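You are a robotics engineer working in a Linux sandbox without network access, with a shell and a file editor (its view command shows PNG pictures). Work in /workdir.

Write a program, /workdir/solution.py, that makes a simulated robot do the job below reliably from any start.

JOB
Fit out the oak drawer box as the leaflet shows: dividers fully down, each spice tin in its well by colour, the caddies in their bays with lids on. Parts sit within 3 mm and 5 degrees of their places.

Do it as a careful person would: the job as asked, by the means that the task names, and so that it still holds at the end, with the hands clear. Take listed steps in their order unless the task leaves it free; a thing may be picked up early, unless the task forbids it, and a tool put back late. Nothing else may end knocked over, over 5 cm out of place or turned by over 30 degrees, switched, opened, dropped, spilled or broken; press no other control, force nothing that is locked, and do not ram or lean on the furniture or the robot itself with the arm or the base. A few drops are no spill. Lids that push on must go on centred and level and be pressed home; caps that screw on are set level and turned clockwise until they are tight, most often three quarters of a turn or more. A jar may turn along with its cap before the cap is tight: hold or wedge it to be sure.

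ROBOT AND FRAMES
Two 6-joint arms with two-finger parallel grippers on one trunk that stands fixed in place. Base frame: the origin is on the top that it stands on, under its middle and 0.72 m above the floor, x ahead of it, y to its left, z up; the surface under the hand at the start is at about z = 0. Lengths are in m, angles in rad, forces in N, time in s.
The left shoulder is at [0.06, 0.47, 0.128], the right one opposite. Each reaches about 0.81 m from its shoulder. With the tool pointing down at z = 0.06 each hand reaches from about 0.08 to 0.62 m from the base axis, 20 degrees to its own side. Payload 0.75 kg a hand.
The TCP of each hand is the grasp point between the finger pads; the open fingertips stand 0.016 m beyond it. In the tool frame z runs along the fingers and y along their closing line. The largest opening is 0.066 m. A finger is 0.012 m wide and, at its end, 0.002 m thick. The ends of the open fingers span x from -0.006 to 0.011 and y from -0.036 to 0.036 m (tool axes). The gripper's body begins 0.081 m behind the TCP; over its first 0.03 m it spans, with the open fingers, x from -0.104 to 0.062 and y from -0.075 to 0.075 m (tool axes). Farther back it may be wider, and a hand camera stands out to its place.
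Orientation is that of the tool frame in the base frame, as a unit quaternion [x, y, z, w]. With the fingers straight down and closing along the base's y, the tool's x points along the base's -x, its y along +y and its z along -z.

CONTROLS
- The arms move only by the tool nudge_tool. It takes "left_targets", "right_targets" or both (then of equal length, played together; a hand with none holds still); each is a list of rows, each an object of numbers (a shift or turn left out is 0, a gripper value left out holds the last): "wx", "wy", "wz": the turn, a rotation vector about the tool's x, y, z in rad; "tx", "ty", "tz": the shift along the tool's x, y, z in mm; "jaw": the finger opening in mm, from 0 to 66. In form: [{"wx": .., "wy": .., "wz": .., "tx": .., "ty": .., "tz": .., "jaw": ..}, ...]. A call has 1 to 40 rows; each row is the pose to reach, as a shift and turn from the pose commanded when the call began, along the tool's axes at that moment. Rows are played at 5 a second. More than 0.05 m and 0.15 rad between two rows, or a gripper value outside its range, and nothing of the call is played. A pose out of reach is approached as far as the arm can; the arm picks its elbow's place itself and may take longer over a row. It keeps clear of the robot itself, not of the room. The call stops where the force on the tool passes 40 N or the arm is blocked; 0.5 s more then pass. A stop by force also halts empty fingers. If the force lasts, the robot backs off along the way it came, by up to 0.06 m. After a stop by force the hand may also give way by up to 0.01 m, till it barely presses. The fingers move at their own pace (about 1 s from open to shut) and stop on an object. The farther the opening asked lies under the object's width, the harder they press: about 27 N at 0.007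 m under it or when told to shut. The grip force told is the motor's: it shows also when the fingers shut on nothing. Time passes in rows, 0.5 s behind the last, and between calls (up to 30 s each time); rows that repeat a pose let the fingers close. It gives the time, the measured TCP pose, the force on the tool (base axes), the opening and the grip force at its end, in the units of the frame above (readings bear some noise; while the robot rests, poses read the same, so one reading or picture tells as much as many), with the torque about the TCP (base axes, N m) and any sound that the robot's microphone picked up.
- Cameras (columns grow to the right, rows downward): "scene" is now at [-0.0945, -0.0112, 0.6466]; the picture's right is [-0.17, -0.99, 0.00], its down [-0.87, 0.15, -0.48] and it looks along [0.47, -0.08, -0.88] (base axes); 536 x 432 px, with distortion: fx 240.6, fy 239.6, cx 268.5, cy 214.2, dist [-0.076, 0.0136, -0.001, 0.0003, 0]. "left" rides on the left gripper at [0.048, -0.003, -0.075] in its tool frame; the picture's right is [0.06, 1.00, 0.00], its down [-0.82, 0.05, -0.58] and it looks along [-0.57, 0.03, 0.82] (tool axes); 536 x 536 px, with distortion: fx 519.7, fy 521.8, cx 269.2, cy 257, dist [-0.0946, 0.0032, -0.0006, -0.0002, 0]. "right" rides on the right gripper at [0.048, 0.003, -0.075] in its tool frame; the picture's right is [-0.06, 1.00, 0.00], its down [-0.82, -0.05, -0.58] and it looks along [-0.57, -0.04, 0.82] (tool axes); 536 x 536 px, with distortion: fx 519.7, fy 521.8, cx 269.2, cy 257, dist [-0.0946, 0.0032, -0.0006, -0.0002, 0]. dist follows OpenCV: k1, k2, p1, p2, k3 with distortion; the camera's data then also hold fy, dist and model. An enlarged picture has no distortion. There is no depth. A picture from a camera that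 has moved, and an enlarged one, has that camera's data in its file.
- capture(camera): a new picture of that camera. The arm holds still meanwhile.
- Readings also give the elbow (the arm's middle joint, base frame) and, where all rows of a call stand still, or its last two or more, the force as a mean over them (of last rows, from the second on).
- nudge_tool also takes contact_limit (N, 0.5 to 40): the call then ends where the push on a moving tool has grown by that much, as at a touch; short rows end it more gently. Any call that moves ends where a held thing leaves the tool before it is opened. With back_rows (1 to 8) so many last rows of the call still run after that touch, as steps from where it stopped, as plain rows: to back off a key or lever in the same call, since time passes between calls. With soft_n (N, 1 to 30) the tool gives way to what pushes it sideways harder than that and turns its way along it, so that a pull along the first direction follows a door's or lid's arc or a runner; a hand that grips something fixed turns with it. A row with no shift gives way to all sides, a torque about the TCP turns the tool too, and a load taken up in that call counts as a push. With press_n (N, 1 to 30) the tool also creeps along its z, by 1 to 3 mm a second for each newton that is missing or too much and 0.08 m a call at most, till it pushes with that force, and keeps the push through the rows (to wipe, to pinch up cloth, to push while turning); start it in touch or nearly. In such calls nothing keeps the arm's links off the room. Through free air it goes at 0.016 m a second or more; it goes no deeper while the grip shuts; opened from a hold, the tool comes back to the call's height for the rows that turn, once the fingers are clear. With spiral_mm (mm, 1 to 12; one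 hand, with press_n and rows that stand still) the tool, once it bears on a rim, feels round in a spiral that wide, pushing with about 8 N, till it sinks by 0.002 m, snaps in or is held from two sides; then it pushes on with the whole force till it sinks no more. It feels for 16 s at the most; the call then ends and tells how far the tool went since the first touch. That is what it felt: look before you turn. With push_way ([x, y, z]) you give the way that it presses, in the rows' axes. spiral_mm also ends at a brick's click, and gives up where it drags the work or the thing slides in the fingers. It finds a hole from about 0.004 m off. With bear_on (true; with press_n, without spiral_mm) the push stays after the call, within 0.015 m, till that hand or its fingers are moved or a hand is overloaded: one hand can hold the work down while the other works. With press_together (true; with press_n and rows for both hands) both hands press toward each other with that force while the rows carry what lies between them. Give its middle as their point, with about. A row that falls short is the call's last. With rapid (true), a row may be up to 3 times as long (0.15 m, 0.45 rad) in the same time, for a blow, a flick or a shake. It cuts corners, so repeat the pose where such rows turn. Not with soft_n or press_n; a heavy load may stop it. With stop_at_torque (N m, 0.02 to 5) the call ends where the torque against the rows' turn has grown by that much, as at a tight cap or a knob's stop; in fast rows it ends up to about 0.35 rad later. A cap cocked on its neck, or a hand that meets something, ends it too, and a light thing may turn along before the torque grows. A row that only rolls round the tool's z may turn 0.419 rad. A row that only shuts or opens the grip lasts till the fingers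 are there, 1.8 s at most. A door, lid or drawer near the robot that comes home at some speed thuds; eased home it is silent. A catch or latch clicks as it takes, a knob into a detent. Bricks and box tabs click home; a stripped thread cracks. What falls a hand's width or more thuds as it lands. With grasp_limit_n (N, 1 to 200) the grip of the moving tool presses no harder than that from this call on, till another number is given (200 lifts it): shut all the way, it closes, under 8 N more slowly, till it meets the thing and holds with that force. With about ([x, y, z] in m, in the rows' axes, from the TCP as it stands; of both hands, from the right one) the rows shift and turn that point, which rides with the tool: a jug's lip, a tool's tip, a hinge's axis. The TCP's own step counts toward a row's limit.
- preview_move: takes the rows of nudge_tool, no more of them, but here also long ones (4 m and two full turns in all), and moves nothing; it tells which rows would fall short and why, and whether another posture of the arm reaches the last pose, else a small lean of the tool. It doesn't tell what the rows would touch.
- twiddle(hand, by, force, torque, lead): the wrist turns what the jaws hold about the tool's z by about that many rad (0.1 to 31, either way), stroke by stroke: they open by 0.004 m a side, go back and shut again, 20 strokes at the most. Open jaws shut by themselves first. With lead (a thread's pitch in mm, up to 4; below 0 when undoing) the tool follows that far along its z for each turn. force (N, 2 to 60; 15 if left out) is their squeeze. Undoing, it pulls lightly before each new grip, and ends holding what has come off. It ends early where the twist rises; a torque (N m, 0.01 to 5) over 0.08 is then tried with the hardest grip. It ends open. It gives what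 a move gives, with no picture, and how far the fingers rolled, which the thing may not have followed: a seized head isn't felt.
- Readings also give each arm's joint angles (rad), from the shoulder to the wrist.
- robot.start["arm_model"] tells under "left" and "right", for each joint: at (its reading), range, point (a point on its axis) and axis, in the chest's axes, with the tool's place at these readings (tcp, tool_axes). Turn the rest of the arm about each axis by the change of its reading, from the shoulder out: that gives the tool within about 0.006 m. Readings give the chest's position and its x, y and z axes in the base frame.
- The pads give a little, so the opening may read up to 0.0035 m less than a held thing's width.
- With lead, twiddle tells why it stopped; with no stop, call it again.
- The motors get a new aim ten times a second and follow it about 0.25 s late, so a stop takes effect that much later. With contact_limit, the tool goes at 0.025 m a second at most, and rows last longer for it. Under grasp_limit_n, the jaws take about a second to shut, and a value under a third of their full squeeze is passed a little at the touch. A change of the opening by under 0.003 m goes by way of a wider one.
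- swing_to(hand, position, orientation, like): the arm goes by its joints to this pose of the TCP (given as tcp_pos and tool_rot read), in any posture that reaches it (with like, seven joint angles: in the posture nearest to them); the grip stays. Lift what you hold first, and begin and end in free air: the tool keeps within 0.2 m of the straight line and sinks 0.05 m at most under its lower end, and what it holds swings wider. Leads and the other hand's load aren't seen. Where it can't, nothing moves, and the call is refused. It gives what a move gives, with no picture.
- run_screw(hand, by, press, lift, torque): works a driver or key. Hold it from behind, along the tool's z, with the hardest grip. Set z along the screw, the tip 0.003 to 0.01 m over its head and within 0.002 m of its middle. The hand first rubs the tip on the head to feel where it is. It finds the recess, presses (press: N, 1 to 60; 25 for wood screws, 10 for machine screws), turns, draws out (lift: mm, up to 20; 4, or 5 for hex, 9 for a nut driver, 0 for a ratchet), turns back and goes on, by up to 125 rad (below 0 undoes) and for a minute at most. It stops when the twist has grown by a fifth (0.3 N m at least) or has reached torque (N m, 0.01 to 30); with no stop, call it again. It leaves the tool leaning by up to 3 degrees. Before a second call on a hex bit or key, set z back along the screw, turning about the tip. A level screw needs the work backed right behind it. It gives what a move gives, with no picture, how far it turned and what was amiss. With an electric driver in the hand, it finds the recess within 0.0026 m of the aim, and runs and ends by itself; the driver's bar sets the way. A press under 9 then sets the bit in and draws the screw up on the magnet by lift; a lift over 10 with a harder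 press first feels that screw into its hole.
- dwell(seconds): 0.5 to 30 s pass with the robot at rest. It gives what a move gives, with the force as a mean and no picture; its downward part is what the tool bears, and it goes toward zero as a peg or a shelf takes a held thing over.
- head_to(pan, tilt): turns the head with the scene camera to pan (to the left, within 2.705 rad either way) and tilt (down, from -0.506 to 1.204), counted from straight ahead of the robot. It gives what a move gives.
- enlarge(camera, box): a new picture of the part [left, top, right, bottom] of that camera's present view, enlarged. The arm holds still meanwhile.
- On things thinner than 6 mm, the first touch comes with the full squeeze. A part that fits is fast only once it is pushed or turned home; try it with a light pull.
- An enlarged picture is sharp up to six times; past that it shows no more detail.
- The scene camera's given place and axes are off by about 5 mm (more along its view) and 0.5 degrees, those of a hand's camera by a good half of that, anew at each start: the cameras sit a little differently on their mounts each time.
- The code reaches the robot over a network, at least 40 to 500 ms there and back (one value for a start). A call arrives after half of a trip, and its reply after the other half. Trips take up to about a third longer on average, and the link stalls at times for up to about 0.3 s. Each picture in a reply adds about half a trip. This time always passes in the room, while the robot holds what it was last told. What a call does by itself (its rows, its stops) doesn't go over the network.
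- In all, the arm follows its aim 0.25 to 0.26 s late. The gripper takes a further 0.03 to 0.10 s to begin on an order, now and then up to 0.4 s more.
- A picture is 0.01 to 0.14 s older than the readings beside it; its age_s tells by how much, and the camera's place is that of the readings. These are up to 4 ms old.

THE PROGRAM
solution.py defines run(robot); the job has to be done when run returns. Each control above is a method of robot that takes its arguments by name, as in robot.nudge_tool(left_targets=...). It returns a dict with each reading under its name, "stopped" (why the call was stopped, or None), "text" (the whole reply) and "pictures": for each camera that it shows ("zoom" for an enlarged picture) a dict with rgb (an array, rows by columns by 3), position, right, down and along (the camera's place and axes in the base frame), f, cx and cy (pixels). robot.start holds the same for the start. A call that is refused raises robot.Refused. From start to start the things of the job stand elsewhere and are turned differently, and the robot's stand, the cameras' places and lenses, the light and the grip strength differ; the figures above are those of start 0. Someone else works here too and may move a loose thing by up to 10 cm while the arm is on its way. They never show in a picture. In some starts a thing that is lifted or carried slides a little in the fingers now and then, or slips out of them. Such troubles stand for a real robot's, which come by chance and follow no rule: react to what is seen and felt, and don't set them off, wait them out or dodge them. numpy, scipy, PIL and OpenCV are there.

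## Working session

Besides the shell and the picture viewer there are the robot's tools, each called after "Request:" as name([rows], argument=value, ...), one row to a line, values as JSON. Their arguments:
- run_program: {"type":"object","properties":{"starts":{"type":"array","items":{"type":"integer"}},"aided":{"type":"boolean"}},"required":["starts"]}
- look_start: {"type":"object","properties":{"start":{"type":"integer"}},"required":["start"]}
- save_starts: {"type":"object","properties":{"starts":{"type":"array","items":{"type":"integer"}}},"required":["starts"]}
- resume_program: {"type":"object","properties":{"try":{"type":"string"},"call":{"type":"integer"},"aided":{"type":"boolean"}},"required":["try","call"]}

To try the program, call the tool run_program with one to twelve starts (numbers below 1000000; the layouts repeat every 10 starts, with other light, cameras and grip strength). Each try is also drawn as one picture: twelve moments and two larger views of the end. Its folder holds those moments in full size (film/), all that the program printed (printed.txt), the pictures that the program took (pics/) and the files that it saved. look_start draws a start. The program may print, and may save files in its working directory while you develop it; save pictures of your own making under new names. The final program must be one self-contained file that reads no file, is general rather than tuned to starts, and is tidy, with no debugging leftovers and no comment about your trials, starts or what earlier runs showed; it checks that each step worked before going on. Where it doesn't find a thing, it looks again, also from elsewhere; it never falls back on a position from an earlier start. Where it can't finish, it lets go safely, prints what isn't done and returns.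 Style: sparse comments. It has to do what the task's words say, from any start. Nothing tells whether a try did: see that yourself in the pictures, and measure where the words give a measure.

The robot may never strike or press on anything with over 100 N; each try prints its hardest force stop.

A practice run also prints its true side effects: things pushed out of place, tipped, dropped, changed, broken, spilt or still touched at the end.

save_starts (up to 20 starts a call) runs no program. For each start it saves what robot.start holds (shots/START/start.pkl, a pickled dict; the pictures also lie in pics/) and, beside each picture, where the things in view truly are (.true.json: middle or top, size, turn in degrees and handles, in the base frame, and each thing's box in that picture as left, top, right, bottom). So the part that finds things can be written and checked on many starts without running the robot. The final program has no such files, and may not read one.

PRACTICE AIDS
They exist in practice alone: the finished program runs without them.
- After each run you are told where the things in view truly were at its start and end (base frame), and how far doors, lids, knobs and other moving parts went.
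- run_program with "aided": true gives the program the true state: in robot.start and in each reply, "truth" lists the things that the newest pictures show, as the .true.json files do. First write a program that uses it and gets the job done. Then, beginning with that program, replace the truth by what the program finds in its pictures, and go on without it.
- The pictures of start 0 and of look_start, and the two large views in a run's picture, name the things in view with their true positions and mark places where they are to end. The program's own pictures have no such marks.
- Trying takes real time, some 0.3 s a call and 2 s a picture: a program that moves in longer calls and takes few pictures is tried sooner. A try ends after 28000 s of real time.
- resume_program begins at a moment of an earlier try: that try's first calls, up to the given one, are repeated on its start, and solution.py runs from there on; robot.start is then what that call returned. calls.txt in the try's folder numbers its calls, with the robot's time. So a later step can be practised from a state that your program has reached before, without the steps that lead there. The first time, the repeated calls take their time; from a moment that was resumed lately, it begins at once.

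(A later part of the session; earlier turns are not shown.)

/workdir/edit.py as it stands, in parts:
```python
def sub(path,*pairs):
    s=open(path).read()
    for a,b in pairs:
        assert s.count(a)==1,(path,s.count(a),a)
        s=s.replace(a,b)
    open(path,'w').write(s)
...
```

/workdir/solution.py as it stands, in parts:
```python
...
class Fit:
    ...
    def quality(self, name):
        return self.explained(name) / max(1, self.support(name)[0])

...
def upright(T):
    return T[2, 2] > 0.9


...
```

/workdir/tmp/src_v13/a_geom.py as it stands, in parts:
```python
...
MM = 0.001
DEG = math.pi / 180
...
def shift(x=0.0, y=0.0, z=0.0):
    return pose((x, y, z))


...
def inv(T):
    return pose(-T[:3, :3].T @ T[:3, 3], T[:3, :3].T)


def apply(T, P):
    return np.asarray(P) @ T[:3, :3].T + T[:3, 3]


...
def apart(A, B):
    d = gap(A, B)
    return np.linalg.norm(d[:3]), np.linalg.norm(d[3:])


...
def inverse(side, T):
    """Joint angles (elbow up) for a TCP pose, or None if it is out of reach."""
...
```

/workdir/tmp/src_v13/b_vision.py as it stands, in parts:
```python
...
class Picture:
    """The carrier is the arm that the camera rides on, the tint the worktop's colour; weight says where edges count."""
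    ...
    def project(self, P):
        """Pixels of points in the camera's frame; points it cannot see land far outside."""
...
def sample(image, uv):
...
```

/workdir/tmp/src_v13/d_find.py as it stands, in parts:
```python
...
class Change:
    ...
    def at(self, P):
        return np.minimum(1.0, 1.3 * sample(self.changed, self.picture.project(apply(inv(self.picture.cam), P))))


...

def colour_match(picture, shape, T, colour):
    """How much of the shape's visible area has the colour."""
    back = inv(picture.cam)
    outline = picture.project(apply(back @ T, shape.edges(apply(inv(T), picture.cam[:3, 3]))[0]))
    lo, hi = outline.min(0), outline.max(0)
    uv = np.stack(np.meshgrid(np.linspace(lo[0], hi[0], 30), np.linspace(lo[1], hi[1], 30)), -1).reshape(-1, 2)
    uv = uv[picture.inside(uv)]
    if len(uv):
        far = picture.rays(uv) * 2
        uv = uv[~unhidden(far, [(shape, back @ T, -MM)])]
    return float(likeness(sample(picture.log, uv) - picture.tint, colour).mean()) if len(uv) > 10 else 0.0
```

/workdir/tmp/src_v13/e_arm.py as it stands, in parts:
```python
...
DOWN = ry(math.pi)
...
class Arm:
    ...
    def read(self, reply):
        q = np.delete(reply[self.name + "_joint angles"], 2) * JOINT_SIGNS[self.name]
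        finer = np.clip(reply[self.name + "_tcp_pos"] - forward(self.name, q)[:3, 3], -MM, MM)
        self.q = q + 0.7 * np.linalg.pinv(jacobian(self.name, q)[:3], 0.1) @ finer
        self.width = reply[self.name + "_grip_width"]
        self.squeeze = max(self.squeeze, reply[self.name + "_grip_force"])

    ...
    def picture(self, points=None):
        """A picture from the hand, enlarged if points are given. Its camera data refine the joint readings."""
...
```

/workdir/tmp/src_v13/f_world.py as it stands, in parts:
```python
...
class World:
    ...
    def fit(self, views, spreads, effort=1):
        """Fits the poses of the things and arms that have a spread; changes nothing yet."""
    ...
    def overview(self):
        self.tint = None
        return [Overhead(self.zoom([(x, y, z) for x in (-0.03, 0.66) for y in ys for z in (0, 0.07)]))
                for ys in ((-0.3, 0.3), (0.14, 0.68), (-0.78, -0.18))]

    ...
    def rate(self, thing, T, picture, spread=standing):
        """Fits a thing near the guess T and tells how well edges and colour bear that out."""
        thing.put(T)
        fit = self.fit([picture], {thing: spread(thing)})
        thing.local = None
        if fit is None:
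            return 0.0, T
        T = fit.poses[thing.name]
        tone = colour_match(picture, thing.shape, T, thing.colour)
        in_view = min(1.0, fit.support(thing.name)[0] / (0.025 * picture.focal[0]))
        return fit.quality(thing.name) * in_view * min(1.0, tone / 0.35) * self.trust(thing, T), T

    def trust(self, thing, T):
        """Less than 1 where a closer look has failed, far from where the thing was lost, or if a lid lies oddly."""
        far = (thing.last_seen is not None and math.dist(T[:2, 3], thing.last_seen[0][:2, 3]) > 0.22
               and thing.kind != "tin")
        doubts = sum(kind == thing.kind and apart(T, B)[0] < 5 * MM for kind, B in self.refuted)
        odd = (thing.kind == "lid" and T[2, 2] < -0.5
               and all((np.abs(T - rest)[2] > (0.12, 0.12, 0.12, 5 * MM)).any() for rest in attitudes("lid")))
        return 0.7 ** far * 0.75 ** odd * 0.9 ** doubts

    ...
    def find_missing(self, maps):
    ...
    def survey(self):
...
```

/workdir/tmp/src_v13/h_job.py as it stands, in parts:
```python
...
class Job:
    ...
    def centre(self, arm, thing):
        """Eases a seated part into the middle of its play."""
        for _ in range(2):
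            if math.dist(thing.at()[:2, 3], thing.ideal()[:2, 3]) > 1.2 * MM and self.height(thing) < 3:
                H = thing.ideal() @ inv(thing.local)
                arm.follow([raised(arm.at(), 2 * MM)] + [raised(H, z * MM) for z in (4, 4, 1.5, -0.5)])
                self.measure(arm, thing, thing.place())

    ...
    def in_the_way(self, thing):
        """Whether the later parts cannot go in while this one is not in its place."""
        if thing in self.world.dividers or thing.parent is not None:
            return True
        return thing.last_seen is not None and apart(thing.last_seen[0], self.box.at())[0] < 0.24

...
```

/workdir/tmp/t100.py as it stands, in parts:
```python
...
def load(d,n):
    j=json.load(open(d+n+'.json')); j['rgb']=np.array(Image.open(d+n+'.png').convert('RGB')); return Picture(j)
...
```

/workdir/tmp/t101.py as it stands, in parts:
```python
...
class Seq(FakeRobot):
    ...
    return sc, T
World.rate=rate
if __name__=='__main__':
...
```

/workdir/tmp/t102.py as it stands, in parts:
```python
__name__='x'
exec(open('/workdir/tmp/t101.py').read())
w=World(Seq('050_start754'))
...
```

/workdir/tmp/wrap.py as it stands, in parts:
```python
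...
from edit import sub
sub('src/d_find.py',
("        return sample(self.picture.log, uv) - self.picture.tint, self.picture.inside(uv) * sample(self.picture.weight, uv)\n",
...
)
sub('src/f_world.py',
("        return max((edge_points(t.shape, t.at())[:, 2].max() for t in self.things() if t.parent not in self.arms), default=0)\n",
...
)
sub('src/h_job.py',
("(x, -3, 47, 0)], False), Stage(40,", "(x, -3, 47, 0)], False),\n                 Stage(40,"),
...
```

View /workdir/tmp/a.png

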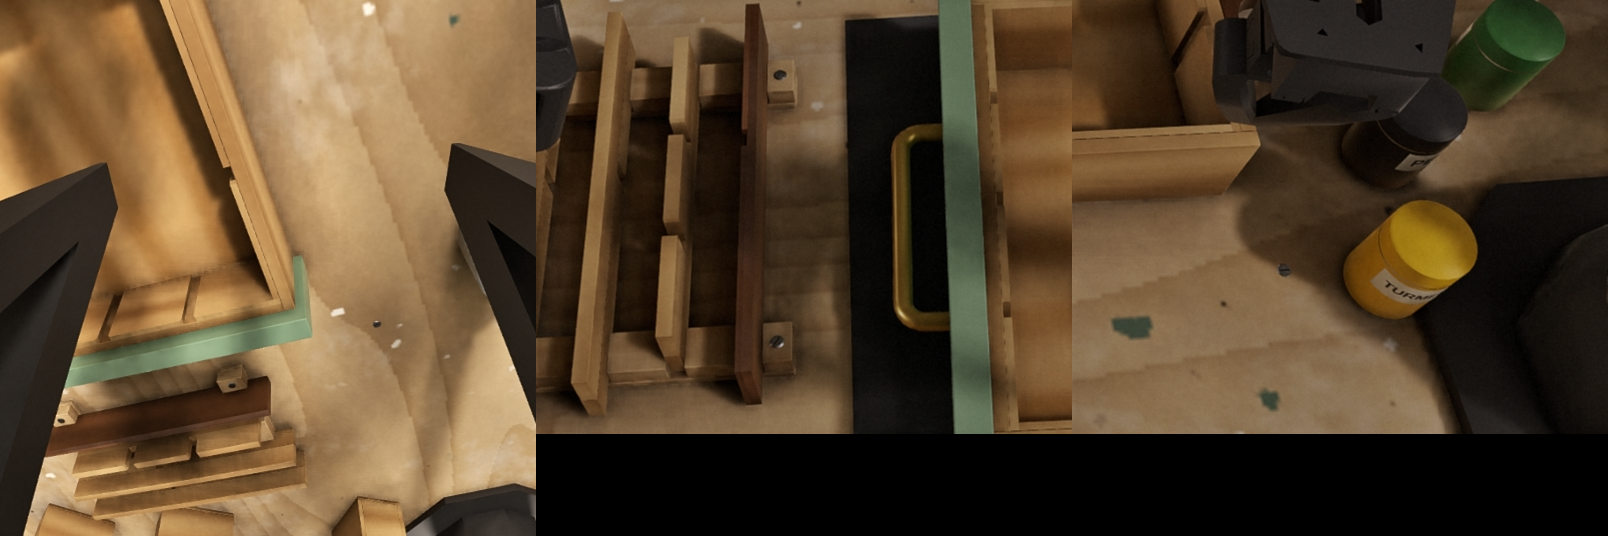

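```bash
cd /workdir && export OMP_NUM_THREADS=1 && cat > tmp/t103.py <<'E'
__name__='x'
exec(open('/workdir/tmp/t101.py').read().replace("World.rate=rate",""))
old=World.rate; REC=[]
def rate2(self, thing, T, picture, spread=standing):
    sc,T=old(self,thing,T,picture,spread)
    if thing.kind=='lid' and sc>0.15: REC.append((RUN,sc,T,picture))
    return sc,T
World.rate=rate2
out=[]
runs=[r.split('/')[-1] for p in ('050','043') for r in sorted(glob.glob(f'runs/{p}_*'))]
for RUN in runs:
    w=World(Seq(RUN)); n=len(REC)
    for a,y in zip(w.arms,(.517,-.517)): a.q=inverse(a.name,shift(.2,y,.26)@DOWN)
    w.survey()
    real=[t.local for t in w.lids if t.local is not None]
    if RUN.endswith('754'):
        w.robot.z=[f for f in w.robot.z if int(f[-12:-9])>=89]
        w.find_missing(w.overview())
    for r,sc,T,p in REC[n:]:
        d=min(apart(T,B)[0] for B in real)
        out.append((r,sc,T,d,dict(rgb=p.rgb,position=p.cam[:3,3],right=p.cam[:3,0],down=p.cam[:3,1],along=p.cam[:3,2],f=p.focal[0],cx=p.centre[0]+.5,cy=p.centre[1]+.5)))
    print(RUN,[t.name for t in w.parts if t.local is None],[round(x[1],2) for x in REC[n:] if x[3].focal[0]>700],flush=True)
pickle.dump(out,open('tmp/lidrec.pkl','wb'))
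E
time python tmp/t103.py
cat > tmp/t104.py <<'E'
exec(open('/workdir/pre.py').read())
R=pickle.load(open('tmp/lidrec.pkl','rb'))
def knob(picture,T):
    ring=np.array([(math.cos(a),math.sin(a),0) for a in np.arange(12)*30*DEG])
    k,t=[sample(picture.log,picture.project(apply(inv(picture.cam)@T,(r*ring+(0,0,z))*MM))) for r,z in ((4,23),(22,10.4))]
    d=k.mean(0)-np.median(t,0)
    return d[1]-d[2], d.mean()
cache={}
rows={}
for r,sc,T,d,p in R:
    P=cache.setdefault(id(p['rgb']),None) or cache.__setitem__(id(p['rgb']),Picture(p)) or cache[id(p['rgb'])]
    key=('zoom' if p['f']>700 else 'wide', 'true' if d<0.003 else 'false' if d>0.05 else 'near')
    rows.setdefault(key,[]).append((*knob(P,T),sc))
for k,v in sorted(rows.items()):
    v=np.array(v); print(k,len(v))
    for i,n in enumerate(('yellow','bright','score')): print('   ',n,np.percentile(v[:,i],[0,2,10,50,90,98,100]).round(2))
E
python tmp/t104.py
```

```text
050_start750 [] [np.float64(0.69), np.float64(0.71), np.float64(0.69)]
050_start751 [] [np.float64(0.69), np.float64(0.7), np.float64(0.68)]
050_start752 [] [np.float64(0.61), np.float64(0.7), np.float64(0.62)]
050_start753 [] [np.float64(0.71), np.float64(0.68), np.float64(0.66)]
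050_start754 [] [np.float64(0.67), np.float64(0.6), np.float64(0.35), np.float64(0.37), np.float64(0.28), np.float64(0.2), np.float64(0.23), np.float64(0.21), np.float64(0.21), np.float64(0.22), np.float64(0.25), np.float64(0.22), np.float64(0.37), np.float64(0.36), np.float64(0.35), np.float64(0.31), np.float64(0.25), np.float64(0.15), np.float64(0.43)]
050_start755 [] [np.float64(0.65), np.float64(0.71), np.float64(0.62)]
050_start756 [] [np.float64(0.6), np.float64(0.63), np.float64(0.7)]
050_start757 [] [np.float64(0.64), np.float64(0.64), np.float64(0.59)]
050_start758 [] [np.float64(0.68), np.float64(0.71), np.float64(0.67)]
050_start759 [] [np.float64(0.61), np.float64(0.71), np.float64(0.62)]
043_start640 [] [np.float64(0.66), np.float64(0.65), np.float64(0.69)]
043_start641 [] [np.float64(0.69), np.float64(0.71), np.float64(0.7)]
043_start642 [] [np.float64(0.73), np.float64(0.6), np.float64(0.67)]
043_start643 [] [np.float64(0.66), np.float64(0.63), np.float64(0.71)]
043_start644 [] [np.float64(0.69), np.float64(0.68), np.float64(0.61)]
043_start645 [] [np.float64(0.62), np.float64(0.66), np.float64(0.67)]
043_start646 [] [np.float64(0.61), np.float64(0.64), np.float64(0.67)]
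043_start647 [] [np.float64(0.68), np.float64(0.62), np.float64(0.63)]
043_start648 [] [np.float64(0.72), np.float64(0.67), np.float64(0.68)]
043_start649 [] [np.float64(0.66), np.float64(0.7), np.float64(0.72)]
('wide', 'false') 155
    yellow [-0.22 -0.15 -0.11 -0.03  0.03  0.07  0.1 ]
    bright [-0.51 -0.47 -0.24 -0.11  0.13  0.32  0.58]
    score [0.16 0.17 0.2  0.32 0.48 0.53 0.56]
('wide', 'near') 133
    yellow [-0.23 -0.11 -0.06 -0.    0.09  0.19  0.27]
    bright [-0.57 -0.46 -0.35 -0.11  0.1   0.34  0.55]
    score [0.16 0.18 0.24 0.31 0.4  0.46 0.53]
('wide', 'true') 59
    yellow [0.29 0.29 0.31 0.35 0.4  0.42 0.43]
    bright [0.46 0.49 0.57 0.72 0.82 0.9  0.96]
    score [0.53 0.53 0.57 0.63 0.7  0.73 0.75]
('zoom', 'false') 17
    yellow [-0.28 -0.27 -0.24 -0.03  0.02  0.05  0.06]
    bright [-0.4  -0.39 -0.34 -0.07  0.07  0.08  0.08]
    score [0.15 0.17 0.21 0.25 0.37 0.41 0.43]
('zoom', 'true') 59
    yellow [0.39 0.4  0.41 0.45 0.5  0.51 0.52]
    bright [0.56 0.58 0.61 0.73 0.8  0.88 0.9 ]
    score [0.59 0.6  0.61 0.67 0.71 0.72 0.73]
real	2m54.306s
user	2m48.662s
sys	0m2.564s
```

```bash
cd /workdir && export OMP_NUM_THREADS=1 && cat edit.py | head -20 && grep -n "def sample" -A6 src/*.py && grep -n "def upright" -A3 src/*.py && python - <<'E'
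from edit import sub
sub('src/d_find.py','''def colour_match(picture, shape, T, colour):''','''def shows_knob(picture, T):
    """Whether there is brass where a lid at T would have its knob."""
    ring = np.array([(math.cos(a), math.sin(a), 0) for a in np.arange(12) * 30 * DEG])
    knob, top = [sample(picture.log, picture.project(apply(inv(picture.cam) @ T, (r * ring + (0, 0, z)) * MM)))
                 for r, z in ((4, 23), (22, 10.4))]
    return (knob.mean(0) - np.median(top, 0)) @ (0, 1, -1) > 0.17


def colour_match(picture, shape, T, colour):''')
sub('src/f_world.py','''        return fit.quality(thing.name) * in_view * min(1.0, tone / 0.35) * self.trust(thing, T), T''',
'''        bare = thing.kind == "lid" and upright(T) and not shows_knob(picture, T)
        return fit.quality(thing.name) * in_view * min(1.0, tone / 0.35) * 0.7 ** bare * self.trust(thing, T), T''')
sub('src/f_world.py','''               and thing.kind != "tin")''','''               and thing.kind != "tin" and (thing.origin is not None or not upright(T)))''')
sub('src/h_job.py','''        return thing.last_seen is not None and apart(thing.last_seen[0], self.box.at())[0] < 0.24''',
'''        fallen = thing.origin is not None and thing.last_seen is not None
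        return fallen and apart(thing.last_seen[0], self.box.at())[0] < 0.24''')
E
./build.sh; awk 'length>120' solution.py; cat tmp/t90.py | head -40; ls runs/04[4-9]*/d*.pkl; sed -n 60,90p pre.py
```

```text
def sub(path,*pairs):
    s=open(path).read()
    for a,b in pairs:
        assert s.count(a)==1,(path,s.count(a),a)
        s=s.replace(a,b)
    open(path,'w').write(s)
def cut(path,a,b,new):
    s=open(path).read(); assert s.count(a)==1,(path,s.count(a),a); i=s.index(a); j=s.index(b,i+len(a)) if b else len(s)
    open(path,'w').write(s[:i]+new+s[j:])
src/b_vision.py:51:def sample(image, uv):
src/b_vision.py-52-    uv = np.asarray(uv, np.float32)
src/b_vision.py-53-    flat = uv.reshape(-1, 2)
src/b_vision.py-54-    grid = np.zeros((-(-len(flat) // 1000) * 1000 or 1000, 2), np.float32)
src/b_vision.py-55-    grid[:len(flat)] = np.clip(flat, -1e4, 1e4)
src/b_vision.py-56-    out = cv2.remap(image, grid.reshape(-1, 1000, 2), None, cv2.INTER_LINEAR, borderMode=cv2.BORDER_REPLICATE)
src/b_vision.py-57-    return out.reshape((-1,) + image.shape[2:])[:len(flat)].reshape(uv.shape[:-1] + image.shape[2:])
src/g_plan.py:169:def upright(T):
src/g_plan.py-170-    return T[2, 2] > 0.9
src/g_plan.py-171-
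src/g_plan.py-172-
2637 solution.py
exec(open('solution.py').read())
np.set_printoptions(precision=2,suppress=True,linewidth=200)
for T in attitudes('lid'): print(T[:3,3]*1e3, np.sort(edge_points(SHAPES['lid'],T)[:,2])[[0,30,60,90,120]]*1e3, apply(T,[(0,0,.0257)])[0,2]*1e3)
for g in edge_grasps()[::2]:
    print(apply(g.T,(PAD_X,0,TIP))*1e3,g.T[:3,2],g.T[:3,1],(g.T@g.give)[:3,2],apply(g.T@g.give,(PAD_X,0,TIP))*1e3,'%.1f'%(1e3*clearance(hand_points(g.wide), raised(g.T, 1), [(SHAPES['lid'], shift(z=1))])),[(g.from_above(T),round(1e3*clearance(hand_points(g.wide),T@g.T,[]))) for T in attitudes('lid')[1:]])
        w=s.w; o=dict(FakeRobot.start['pictures']['scene']); cam=inv(w.head_fix)@w.head.cam
        o.update(position=cam[:3,3],right=cam[:3,0],down=cam[:3,1],along=cam[:3,2]); im=np.full((432,536,3),100,np.uint8)
        R=w.head.rays(np.dstack(np.meshgrid(np.arange(536),np.arange(432)))).reshape(432,536,3)
        for P in maps[::-1]:
            uv=P.project(R); m=P.inside(uv,0); im[m]=np.clip(sample(cv2.GaussianBlur(P.rgb,(0,0),.8),uv)[m]*(100/np.median(P.rgb.reshape(-1,3),0)),0,255)
        o['rgb']=im; return o
    def capture(s,camera): return dict(pictures=dict(scene=s.wide(s.d['maps'])))
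    def enlarge(s,camera,box):
        w,d=s.w,s.d
        if camera=='scene': W=w.head; src=[p for p in d['maps']+d['views']+d['close'] if not p.carrier]; cam=inv(w.head_fix)@src[0].cam
        else: a=w.N[camera]; W=a.wide; src=[p for p in d['views'] if p.carrier is a]; cam=forward(camera,a.q)@HAND_CAMERA[camera]
        k=536/(box[2]-box[0]); c=W.rays([((box[0]+box[2])/2,(box[1]+box[3])/2)])[0]; f=W.focal[0]*k; h=W.height
        o=dict(position=cam[:3,3],right=cam[:3,0],down=cam[:3,1],along=cam[:3,2],f=f,cx=268-c[0]*f,cy=h/2-c[1]*f)
        u,v=np.meshgrid(np.arange(536)+.5,np.arange(h)+.5); R=np.dstack([(u-o['cx'])/f,(v-o['cy'])/f,1+0*u]); im=np.zeros((h,536,3),np.uint8)
        for i,P in enumerate(sorted(src,key=lambda z:z.focal[0])):
            uv=P.project(R); m=P.inside(uv,0)|(i==0); im[m]=sample(P.rgb,uv)[m]
        o['rgb']=im; return dict(pictures=dict(zoom=o))Traceback (most recent call last):
  File "<stdin>", line 2, in <module>
  File "/workdir/edit.py", line 3, in sub
    for a,b in pairs:
        ^^^
ValueError: too many values to unpack (expected 2)
ls: cannot access 'runs/04[4-9]*/d*.pkl': No such file or directory
```

```bash
cd /workdir && export OMP_NUM_THREADS=1 && python - <<'E'
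from edit import sub
sub('src/d_find.py',('''def colour_match(picture, shape, T, colour):''','''def shows_knob(picture, T):
    """Whether there is brass where a lid at T would have its knob."""
    ring = np.array([(math.cos(a), math.sin(a), 0) for a in np.arange(12) * 30 * DEG])
    knob, top = [sample(picture.log, picture.project(apply(inv(picture.cam) @ T, (r * ring + (0, 0, z)) * MM)))
                 for r, z in ((4, 23), (22, 10.4))]
    return (knob.mean(0) - np.median(top, 0)) @ (0, 1, -1) > 0.17


def colour_match(picture, shape, T, colour):'''))
sub('src/f_world.py',('''        return fit.quality(thing.name) * in_view * min(1.0, tone / 0.35) * self.trust(thing, T), T''',
'''        bare = thing.kind == "lid" and upright(T) and not shows_knob(picture, T)
        return fit.quality(thing.name) * in_view * min(1.0, tone / 0.35) * 0.7 ** bare * self.trust(thing, T), T'''),
('''               and thing.kind != "tin")''','''               and thing.kind != "tin" and (thing.origin is not None or not upright(T)))'''))
sub('src/h_job.py',('''        return thing.last_seen is not None and apart(thing.last_seen[0], self.box.at())[0] < 0.24''',
'''        fallen = thing.origin is not None and thing.last_seen is not None
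        return fallen and apart(thing.last_seen[0], self.box.at())[0] < 0.24'''))
E
./build.sh; awk 'length>120' solution.py; diff tmp/solution_v13.py solution.py; cat flip.py late.py only.py; ls -d runs/04[4-9]*; ls runs/049_*/ | head -20; cat tmp/t92.py | head -30
```

```text
2647 solution.py
825a826,833
> def shows_knob(picture, T):
>     """Whether there is brass where a lid at T would have its knob."""
>     ring = np.array([(math.cos(a), math.sin(a), 0) for a in np.arange(12) * 30 * DEG])
>     knob, top = [sample(picture.log, picture.project(apply(inv(picture.cam) @ T, (r * ring + (0, 0, z)) * MM)))
>                  for r, z in ((4, 23), (22, 10.4))]
>     return (knob.mean(0) - np.median(top, 0)) @ (0, 1, -1) > 0.17
> 
> 
1278c1286,1287
<         return fit.quality(thing.name) * in_view * min(1.0, tone / 0.35) * self.trust(thing, T), T
---
>         bare = thing.kind == "lid" and upright(T) and not shows_knob(picture, T)
>         return fit.quality(thing.name) * in_view * min(1.0, tone / 0.35) * 0.7 ** bare * self.trust(thing, T), T
1283c1292
<                and thing.kind != "tin")
---
>                and thing.kind != "tin" and (thing.origin is not None or not upright(T)))
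2600c2609,2610
<         return thing.last_seen is not None and apart(thing.last_seen[0], self.box.at())[0] < 0.24
---
>         fallen = thing.origin is not None and thing.last_seen is not None
>         return fallen and apart(thing.last_seen[0], self.box.at())[0] < 0.24


# ======================= development: lay lids on their knobs, then let the program turn them back
class _Upright(BaseException): pass
_S['cap']=(1100,30)
def _lay(job,lid,rng,side,near):
    w=job.world; P=Planner(w,lid); T0=lid.at()
    pts=[(x,y) for x in np.arange(.26,.37,.02) for y in np.arange(-.42,-.26,.02)]
    room=np.min([s.distance(apply(inv(T),[(x,y,.005) for x,y in pts])) for s,T in P.solids],0)
    pts=[p for p,r in zip(pts,room) if r>.055]; z0=.012
    if near: pts=[tuple(apply(w.box.at(),(x,y,0))[:2]) for x in np.arange(-.17,.17,.02) for y in np.arange(-.17,.17,.02)]; z0=.085
    gs=[Grasp(np.r_[6*math.sin(p*DEG)*rz(a*DEG)[:2,0],17.5],a,p,14,0) for a in(side,side+180,side+15,side+165,side-15,side+195) for p in(-42,42)]
    hs=[(a,g) for a in w.arms for g in gs if P.picking(a,g,T0)<8 and apply(T0@g.T,BODY_POINTS)[:,0].max()<.56]
    for i in range(6000 if hs else 0):
        a,g=hs[rng.integers(len(hs))]; way=g.T[:3,2]*(1,1,0); way/=np.linalg.norm(way)
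        R=pose(R=rot(np.cross((0,0,1),way)*rng.uniform(104,112)*DEG)); p=pts[rng.integers(len(pts))]
        T=shift(*p,z0)@rz(rng.uniform(0,7))@resting(lid.shape,R)
        if max(strain(a,T@g.T),strain(a,raised(T@g.T,.1)))<3 and P.room(T@g.T,.04)>.012 and jutting(a,T@g.T)==0 and apply(T@g.T@shift(z=-.06),BODY_POINTS)[:,0].max()<.5 and strain(a,T@g.T@shift(z=-.06))<3 and P.room(T@g.T@shift(z=-.06),.04)>.012 and KEEP_OUT.distance(apply(shift(*-SHOULDER[a.name][:2])@T@g.T,hand_points(OPEN))).min()>.02: break
    else: LOG('INJECT none'); return False
    LOG('INJECT',lid.name,side,near,_f(T[:3,3],p=0))
    try:
        job.pick(a,lid,g); job.travel(a,T@inv(lid.local)); lid.put(lid.at()); a.grip(.05,3); a.follow(line(a.at(),a.at()@shift(z=-.06),.015)); job.park(a)
    except Trouble as t:
        LOG('INJECT trouble',t)
        if w.held(a): lid.put(lid.at()); a.grip(.05,3)
    return True
_pick=Job.pick
def _fit_out(job):
    w=job.world; rng=np.random.default_rng(int(w.head.rgb.sum())%100000+SEED)
    job.open_goals=lambda t:[(w.box,b@shift(z=48*MM)) for b in BAYS]
    for lid in w.lids[2:]*6:
        if not CASES: break
        if lid.local is None or not upright(lid.at()): continue
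        lid.ways=[]; lid.stops=lid.troubles=0; Job.pick=_pick
        if not _lay(job,lid,rng,*CASES[0]): continue
        CASES.pop(0)
        def pick(j,arm,t,g):
            if g.T[2,2]<-.5: raise _Upright()
            _pick(j,arm,t,g)
        Job.pick=pick
        try:
            job.recover(lid,Dropped('practice')); job.complete(lid); print(lid.name,'GAVE UP'); LOG('RESULT gave up')
        except _Upright: print(lid.name,'upright, stops',lid.stops); LOG('RESULT upright',lid.stops)
Job.fit_out=_fit_out
SEED=0;ROUNDS=1;CASES=[(0,0),(0,0),(90,0),(0,1)]


# ======================= development: resume with all but the lids in the box
def _survey(w):
    w.robot.head_to(pan=-0.08,tilt=1.02); w.head_fix=np.eye(4); w.head=w.before=w.snapshot()
    n={}
    for t in w.parts[:-3]:
        i=n[t.kind]=n.get(t.kind,-1)+1
        t.parent=t.host=w.box; t.local=t.seat=PLACES[t.kind][i]; t.done=True
    maps=w.overview(); w.find_box(maps); b=w.box.local
    w.stand.put(shift(.255 if abs(b[0,3]-.24)<.004 else .355,.255 if b[1,3]>-.06 else .155)@rz(math.pi/2))
    w.find_missing(maps); LOG('SURVEY',[(t.name,_f(t.at()[:3,3],p=0)) for t in w.things() if t.parent is None])
World.survey=_survey
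_run2=run
def run(robot):
    _S['t0']=_t.time(); r=dict(robot.dwell(seconds=.5)); r['pictures']={s:robot.capture(camera=s)['pictures'][s] for s in SHOULDER}
    class R:
        start=r
        def __getattr__(s,n): return getattr(robot,n)
    _run2(R())
_S['cap']=(700,30)
CASES[:]=[(90,0),(90,0),(90,0)]; SEED=6
_eg=edge_grasps
def edge_grasps(): return [g for g in _eg() if g.width<.02 and (abs(g.T[0,2])>.5)==(len(CASES)!=1)]
_S['cap']=(560,30)
runs/044_start642
runs/044_start643
runs/045_start643
runs/046_start643
runs/047_start643
runs/048_start643
runs/049_start643
calls.txt
f001.jpg
f001.pkl
f002.jpg
f002.pkl
f003.jpg
f003.pkl
f004.jpg
f004.pkl
f005.jpg
f005.pkl
f006.jpg
f006.pkl
f007.jpg
f007.pkl
f008.jpg
f008.pkl
f009.jpg
f009.pkl
f010.jpg
import sys; sys.argv=['x','0','0']
exec(open('/workdir/tmp/t91.py').read())
j,w=late(1); t=w.lids[0]; t.origin=t.at(); rng=np.random.default_rng(1); k=1+rng.integers(4)
T=shift(rng.uniform(.12,.52),rng.uniform(-.6,.2))@rz(rng.uniform(0,6.3))@attitudes('lid')[k]
t.put(shift(.007,.021)@T); t.ways=[[F,0] for F in flips('lid')]
P=Planner(w,t).plan(j.open_goals(t)); arm,g=P.first
for H in trace(j,arm,before_grip(t.at(),g,.075))[::3]:
    q=arm.joints(H); print(np.rint(H[:3,3]*1e3),None if q is None else q.round(2))
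arm.q=arm.joints(t.at()@g.T); t.parent,t.local,t.grasp=arm,inv(g.T@g.give),g; print()
for H in trace(j,arm,raised(P.stop,.025)@g.T@g.give)[::2]:
    q=arm.joints(H); print(np.rint(H[:3,3]*1e3),None if q is None else q.round(2))
```

Request:
run_program(starts=[754])

```text
start 754: the program ran to its end; ended at 1159 s after 635 calls; force stops 0; side effects: none; picture: runs/051_start754/film.png
truly, at the start (base frame, m): oak drawer box middle [0.314, -0.133, 0.039], turned -1.0 degrees; dark grooved divider middle [0.355, 0.095, 0.026], turned -90.0 degrees; twin slot divider middle [0.355, 0.135, 0.026], turned 0.0 degrees; cross divider middle [0.355, 0.215, 0.026], turned -90.0 degrees; cross divider middle [0.355, 0.175, 0.026], turned -90.0 degrees; dark spice rack middle [0.355, -0.335, 0.011], turned -90.0 degrees; red paprika tin middle [0.394, -0.416, 0.03], turned -173.0 degrees; yellow turmeric tin middle [0.117, -0.355, 0.03], turned -90.0 degrees; green oregano tin middle [0.228, -0.444, 0.03], turned 81.0 degrees; white salt tin middle [0.302, -0.556, 0.03], turned 68.0 degrees; black pepper tin middle [0.187, -0.376, 0.03], turned -43.0 degrees; oak caddy middle [0.56, 0.291, 0.027], turned -136.0 degrees; caddy lid middle [0.448, -0.486, 0.013], turned -86.0 degrees; oak caddy middle [0.406, 0.321, 0.027], turned 55.0 degrees; caddy lid middle [0.438, -0.621, 0.013], turned -91.0 degrees; oak caddy middle [0.203, 0.381, 0.027], turned 146.0 degrees
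truly, at the end (base frame, m): oak drawer box middle [0.314, -0.133, 0.039], turned -1.0 degrees; dark grooved divider middle [0.38, -0.16, 0.03], turned -1.0 degrees; twin slot divider middle [0.28, -0.134, 0.03], turned -1.0 degrees; cross divider middle [0.313, -0.158, 0.03], turned -1.0 degrees; cross divider middle [0.247, -0.157, 0.03], turned -1.0 degrees; dark spice rack middle [0.414, -0.161, 0.021], turned 179.0 degrees; red paprika tin middle [0.412, -0.253, 0.04], turned 109.0 degrees; yellow turmeric tin middle [0.413, -0.207, 0.04], turned -136.0 degrees; green oregano tin middle [0.415, -0.161, 0.04], turned 97.0 degrees; white salt tin middle [0.416, -0.114, 0.04], turned 126.0 degrees; black pepper tin middle [0.417, -0.068, 0.04], turned 122.0 degrees; oak caddy middle [0.281, -0.085, 0.037], turned 179.0 degrees; caddy lid middle [0.349, -0.086, 0.071], turned -1.0 degrees; oak caddy middle [0.216, -0.084, 0.037], turned -1.0 degrees; caddy lid middle [0.282, -0.086, 0.071], turned 179.0 degrees; oak caddy middle [0.349, -0.087, 0.037], turned 179.0 degrees
The drawer box is fitted out.
```

```bash
cd /workdir && cp solution.py tmp/solution_v14.py; head -3 runs/049_start643/calls.txt; grep -n "dwell" runs/049_start643/calls.txt | head -3; ls runs/049_start643 | grep -v "^f0"; cat runs/047_start643/printed.txt | head -20; ls -d runs/05[1-9]*
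```

```text
1 2.6 s swing_to
2 5.1 s swing_to
3 6.6 s head_to
508:508 1123.6 s dwell
calls.txt
f100.jpg
f100.pkl
f101.jpg
f101.pkl
f102.jpg
f102.pkl
f103.jpg
f103.pkl
f104.jpg
f104.pkl
f105.jpg
f105.pkl
f106.jpg
f106.pkl
f107.jpg
f107.pkl
f108.jpg
f108.pkl
f109.jpg
f109.pkl
f110.jpg
f110.pkl
f111.jpg
f111.pkl
f112.jpg
f112.pkl
f113.jpg
f113.pkl
f114.jpg
f114.pkl
f115.jpg
f115.pkl
f116.jpg
f116.pkl
f117.jpg
f117.pkl
f118.jpg
f118.pkl
f119.jpg
f119.pkl
f120.jpg
f120.pkl
f121.jpg
f121.pkl
f122.jpg
f122.pkl
f123.jpg
f123.pkl
f124.jpg
f124.pkl
f125.jpg
f125.pkl
f126.jpg
f126.pkl
f127.jpg
f127.pkl
f128.jpg
f128.pkl
f129.jpg
f129.pkl
f130.jpg
f130.pkl
f131.jpg
f131.pkl
f132.jpg
f132.pkl
f133.jpg
f133.pkl
f134.jpg
f134.pkl
f135.jpg
f135.pkl
f136.jpg
f136.pkl
film
film.png
log.txt
pics
printed.txt
solution.py
lid 3 upright, stops 0
lid 2 upright, stops 0
lid 1: it was put down askew
lid 1 upright, stops 1
lid 3 upright, stops 0
Not done: lid 1, lid 2, lid 3
real 559 robot 1521 pics 90 calls 178
runs/051_start754
```

Request:
run_program(starts=[860,861,862,863])

```text
start 860: the program ran to its end; ended at 1407 s after 634 calls; force stops 0; side effects: none; picture: runs/052_start860/film.png
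truly, at the start (base frame, m): oak drawer box middle [0.354, -0.122, 0.039], turned -89.0 degrees; dark grooved divider middle [0.355, 0.095, 0.026], turned -90.0 degrees; twin slot divider middle [0.355, 0.135, 0.026], turned 0.0 degrees; cross divider middle [0.355, 0.215, 0.026], turned -90.0 degrees; cross divider middle [0.355, 0.175, 0.026], turned -90.0 degrees; dark spice rack middle [0.357, -0.325, 0.011], turned -93.0 degrees; red paprika tin middle [0.45, -0.404, 0.03], turned 2.0 degrees; yellow turmeric tin middle [0.333, -0.6, 0.03], turned -66.0 degrees; green oregano tin middle [0.296, -0.406, 0.03], turned -74.0 degrees; white salt tin middle [0.341, -0.494, 0.03], turned -102.0 degrees; black pepper tin middle [0.17, -0.37, 0.03], turned 48.0 degrees; oak caddy middle [0.242, 0.369, 0.027], turned -13.0 degrees; caddy lid middle [0.444, -0.494, 0.013], turned -30.0 degrees; oak caddy middle [0.566, 0.234, 0.027], turned 29.0 degrees; caddy lid middle [0.464, -0.672, 0.013], turned -179.0 degrees; oak caddy middle [0.537, 0.418, 0.027], turned 115.0 degrees
truly, at the end (base frame, m): oak drawer box middle [0.353, -0.121, 0.039], turned -89.0 degrees; dark grooved divider middle [0.33, -0.188, 0.03], turned -89.0 degrees; twin slot divider middle [0.351, -0.087, 0.03], turned -89.0 degrees; cross divider middle [0.329, -0.121, 0.03], turned -89.0 degrees; cross divider middle [0.327, -0.055, 0.03], turned -89.0 degrees; dark spice rack middle [0.331, -0.222, 0.021], turned -89.0 degrees; red paprika tin middle [0.239, -0.223, 0.04], turned 18.0 degrees; yellow turmeric tin middle [0.285, -0.222, 0.04], turned -100.0 degrees; green oregano tin middle [0.331, -0.222, 0.04], turned -146.0 degrees; white salt tin middle [0.377, -0.22, 0.04], turned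 -146.0 degrees; black pepper tin middle [0.423, -0.219, 0.04], turned 34.0 degrees; oak caddy middle [0.401, -0.086, 0.037], turned 91.0 degrees; caddy lid middle [0.403, -0.153, 0.071], turned -89.0 degrees; oak caddy middle [0.399, -0.02, 0.037], turned 91.0 degrees; caddy lid middle [0.401, -0.086, 0.071], turned 91.0 degrees; oak caddy middle [0.402, -0.153, 0.037], turned 91.0 degrees
yellow tin: stopped in row 8 (right hand): the held thing left the tool
The drawer box is fitted out.

start 861: the program ran to its end; ended at 1017 s after 558 calls; force stops 0; side effects: none; picture: runs/052_start861/film.png
truly, at the start (base frame, m): oak drawer box middle [0.271, -0.119, 0.039], turned -96.0 degrees; dark grooved divider middle [0.355, 0.095, 0.026], turned -90.0 degrees; twin slot divider middle [0.355, 0.135, 0.026], turned 0.0 degrees; cross divider middle [0.355, 0.215, 0.026], turned -90.0 degrees; cross divider middle [0.355, 0.175, 0.026], turned -90.0 degrees; dark spice rack middle [0.306, -0.348, 0.011], turned -89.0 degrees; red paprika tin middle [0.486, -0.405, 0.03], turned -108.0 degrees; yellow turmeric tin middle [0.238, -0.501, 0.03], turned 2.0 degrees; green oregano tin middle [0.412, -0.439, 0.03], turned -97.0 degrees; white salt tin middle [0.335, -0.496, 0.03], turned -2.0 degrees; black pepper tin middle [0.274, -0.438, 0.03], turned -89.0 degrees; oak caddy middle [0.375, 0.451, 0.027], turned -73.0 degrees; caddy lid middle [0.441, -0.51, 0.013], turned -92.0 degrees; oak caddy middle [0.445, 0.344, 0.027], turned 125.0 degrees; caddy lid middle [0.381, -0.612, 0.013], turned -108.0 degrees; oak caddy middle [0.258, 0.414, 0.027], turned 14.0 degrees
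truly, at the end (base frame, m): oak drawer box middle [0.232, -0.088, 0.039], turned -97.0 degrees; dark grooved divider middle [0.198, -0.15, 0.03], turned -97.0 degrees; twin slot divider middle [0.234, -0.054, 0.03], turned -97.0 degrees; cross divider middle [0.207, -0.085, 0.03], turned -97.0 degrees; cross divider middle [0.215, -0.019, 0.03], turned -97.0 degrees; dark spice rack middle [0.195, -0.183, 0.021], turned -97.0 degrees; red paprika tin middle [0.103, -0.171, 0.04], turned -86.0 degrees; yellow turmeric tin middle [0.149, -0.177, 0.04], turned 40.0 degrees; green oregano tin middle [0.195, -0.182, 0.04], turned 31.0 degrees; white salt tin middle [0.24, -0.188, 0.04], turned 141.0 degrees; black pepper tin middle [0.286, -0.194, 0.04], turned -66.0 degrees; oak caddy middle [0.275, -0.126, 0.037], turned 83.0 degrees; caddy lid middle [0.291, 0.005, 0.071], turned -97.0 degrees; oak caddy middle [0.291, 0.005, 0.037], turned 83.0 degrees; caddy lid middle [0.275, -0.126, 0.071], turned -97.0 degrees; oak caddy middle [0.284, -0.061, 0.037], turned 83.0 degrees
dark divider: lost sight of it or of the box
The drawer box is fitted out.

start 862: the program ran to its end; ended at 953 s after 554 calls; force stops 0; side effects: none; picture: runs/052_start862/film.png
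truly, at the start (base frame, m): oak drawer box middle [0.306, -0.014, 0.039], turned -87.0 degrees; dark grooved divider middle [0.355, 0.195, 0.026], turned -90.0 degrees; twin slot divider middle [0.355, 0.235, 0.026], turned 0.0 degrees; cross divider middle [0.355, 0.315, 0.026], turned -90.0 degrees; cross divider middle [0.355, 0.275, 0.026], turned -90.0 degrees; dark spice rack middle [0.323, -0.23, 0.011], turned -86.0 degrees; red paprika tin middle [0.457, -0.334, 0.03], turned -89.0 degrees; yellow turmeric tin middle [0.201, -0.401, 0.03], turned -61.0 degrees; green oregano tin middle [0.323, -0.321, 0.03], turned 0.0 degrees; white salt tin middle [0.313, -0.425, 0.03], turned -40.0 degrees; black pepper tin middle [0.141, -0.246, 0.03], turned 84.0 degrees; oak caddy middle [0.361, 0.409, 0.027], turned -59.0 degrees; caddy lid middle [0.424, -0.44, 0.013], turned -94.0 degrees; oak caddy middle [0.573, 0.256, 0.027], turned 166.0 degrees; caddy lid middle [0.35, -0.563, 0.013], turned -54.0 degrees; oak caddy middle [0.468, 0.433, 0.027], turned -167.0 degrees
truly, at the end (base frame, m): oak drawer box middle [0.306, -0.014, 0.039], turned -87.0 degrees; dark grooved divider middle [0.284, -0.082, 0.03], turned -87.0 degrees; twin slot divider middle [0.302, 0.02, 0.03], turned -87.0 degrees; cross divider middle [0.28, -0.016, 0.03], turned -87.0 degrees; cross divider middle [0.277, 0.051, 0.03], turned -86.0 degrees; dark spice rack middle [0.286, -0.115, 0.021], turned -86.0 degrees; red paprika tin middle [0.195, -0.12, 0.04], turned -69.0 degrees; yellow turmeric tin middle [0.24, -0.118, 0.04], turned 62.0 degrees; green oregano tin middle [0.287, -0.114, 0.04], turned 108.0 degrees; white salt tin middle [0.332, -0.111, 0.04], turned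 82.0 degrees; black pepper tin middle [0.379, -0.111, 0.04], turned 148.0 degrees; oak caddy middle [0.355, -0.045, 0.037], turned 94.0 degrees; caddy lid middle [0.352, 0.022, 0.071], turned -87.0 degrees; oak caddy middle [0.348, 0.088, 0.037], turned 94.0 degrees; caddy lid middle [0.348, 0.088, 0.071], turned 94.0 degrees; oak caddy middle [0.351, 0.022, 0.037], turned -87.0 degrees
green tin: it is not where it was
The drawer box is fitted out.

start 863: the program ran to its end; ended at 1071 s after 555 calls; force stops 0; side effects: none; picture: runs/052_start863/film.png
truly, at the start (base frame, m): oak drawer box middle [0.342, -0.033, 0.039], turned -92.0 degrees; dark grooved divider middle [0.355, 0.195, 0.026], turned -90.0 degrees; twin slot divider middle [0.355, 0.235, 0.026], turned 0.0 degrees; cross divider middle [0.355, 0.315, 0.026], turned -90.0 degrees; cross divider middle [0.355, 0.275, 0.026], turned -90.0 degrees; dark spice rack middle [0.342, -0.234, 0.011], turned -90.0 degrees; red paprika tin middle [0.477, -0.386, 0.03], turned -110.0 degrees; yellow turmeric tin middle [0.228, -0.407, 0.03], turned 117.0 degrees; green oregano tin middle [0.407, -0.343, 0.03], turned 69.0 degrees; white salt tin middle [0.385, -0.441, 0.03], turned 127.0 degrees; black pepper tin middle [0.309, -0.345, 0.03], turned -121.0 degrees; oak caddy middle [0.349, 0.39, 0.027], turned 136.0 degrees; caddy lid middle [0.466, -0.478, 0.013], turned 168.0 degrees; oak caddy middle [0.235, 0.512, 0.027], turned 178.0 degrees; caddy lid middle [0.484, -0.584, 0.013], turned 87.0 degrees; caddy lid middle [0.273, -0.506, 0.013], turned 126.0 degrees
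truly, at the end (base frame, m): oak drawer box middle [0.342, -0.033, 0.039], turned -92.0 degrees; dark grooved divider middle [0.315, -0.098, 0.03], turned -92.0 degrees; twin slot divider middle [0.342, 0.001, 0.03], turned -92.0 degrees; cross divider middle [0.318, -0.032, 0.03], turned -92.0 degrees; cross divider middle [0.32, 0.035, 0.03], turned -92.0 degrees; dark spice rack middle [0.315, -0.13, 0.021], turned -92.0 degrees; red paprika tin middle [0.223, -0.128, 0.04], turned -96.0 degrees; yellow turmeric tin middle [0.268, -0.128, 0.04], turned -125.0 degrees; green oregano tin middle [0.314, -0.13, 0.04], turned -172.0 degrees; white salt tin middle [0.36, -0.131, 0.04], turned -100.0 degrees; black pepper tin middle [0.406, -0.134, 0.04], turned -123.0 degrees; oak caddy middle [0.388, -0.067, 0.037], turned -92.0 degrees; caddy lid middle [0.389, -0.067, 0.071], turned -92.0 degrees; oak caddy middle [0.392, 0.001, 0.037], turned 88.0 degrees; caddy lid middle [0.392, 0.001, 0.071], turned -92.0 degrees; oak caddy middle [0.393, 0.067, 0.037], turned 88.0 degrees
The drawer box is fitted out.
```

```bash
cd /workdir && for d in runs/043_* runs/05[012]_*; do echo $d $(stat -c %w $d | cut -c12-19) $(stat -c %y $d/pics/004_scene.png $d/printed.txt $d/film.png | cut -c12-19); done
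```

```text
runs/043_start640 06:32:02 06:56:58 00:00:00
runs/043_start641 06:32:32 06:55:46 00:00:00
runs/043_start642 06:32:04 06:53:35 00:00:00
runs/043_start643 06:32:37 07:20:23 00:00:00
runs/043_start644 06:33:06 06:59:04 00:00:00
runs/043_start645 06:32:05 06:55:20 00:00:00
runs/043_start646 06:31:57 00:00:00 07:01:44 00:00:00
runs/043_start647 06:33:16 06:56:53 00:00:00
runs/043_start648 06:32:40 06:59:38 00:00:00
runs/043_start649 06:32:41 06:57:03 00:00:00
runs/050_start750 08:30:59 00:00:00 08:58:38 00:00:00
runs/050_start751 08:31:07 08:56:33 00:00:00
runs/050_start752 08:31:11 08:52:47 00:00:00
runs/050_start753 08:31:09 09:00:32 00:00:00
runs/050_start754 08:31:56 00:00:00 09:03:59 00:00:00
runs/050_start755 08:32:26 00:00:00 08:56:42 00:00:00
runs/050_start756 08:31:55 00:00:00 08:56:42 00:00:00
runs/050_start757 08:31:50 08:55:17 00:00:00
runs/050_start758 08:32:25 00:00:00 08:58:30 00:00:00
runs/050_start759 08:31:47 08:57:19 00:00:00
runs/051_start754 09:12:08 00:00:00 09:33:09 00:00:00
runs/052_start860 09:35:03 09:57:08 00:00:00
runs/052_start861 09:35:03 09:52:40 00:00:00
runs/052_start862 09:34:56 09:51:52 00:00:00
runs/052_start863 09:35:04 09:53:11 00:00:00
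stat: cannot statx 'runs/043_start640/pics/004_scene.png': No such file or directory
stat: cannot statx 'runs/043_start641/pics/004_scene.png': No such file or directory
stat: cannot statx 'runs/043_start642/pics/004_scene.png': No such file or directory
stat: cannot statx 'runs/043_start643/pics/004_scene.png': No such file or directory
stat: cannot statx 'runs/043_start644/pics/004_scene.png': No such file or directory
stat: cannot statx 'runs/043_start645/pics/004_scene.png': No such file or directory
stat: cannot statx 'runs/043_start647/pics/004_scene.png': No such file or directory
stat: cannot statx 'runs/043_start648/pics/004_scene.png': No such file or directory
stat: cannot statx 'runs/043_start649/pics/004_scene.png': No such file or directory
stat: cannot statx 'runs/050_start751/pics/004_scene.png': No such file or directory
stat: cannot statx 'runs/050_start752/pics/004_scene.png': No such file or directory
stat: cannot statx 'runs/050_start753/pics/004_scene.png': No such file or directory
stat: cannot statx 'runs/050_start757/pics/004_scene.png': No such file or directory
stat: cannot statx 'runs/050_start759/pics/004_scene.png': No such file or directory
stat: cannot statx 'runs/052_start860/pics/004_scene.png': No such file or directory
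stat: cannot statx 'runs/052_start861/pics/004_scene.png': No such file or directory
stat: cannot statx 'runs/052_start862/pics/004_scene.png': No such file or directory
stat: cannot statx 'runs/052_start863/pics/004_scene.png': No such file or directory
```

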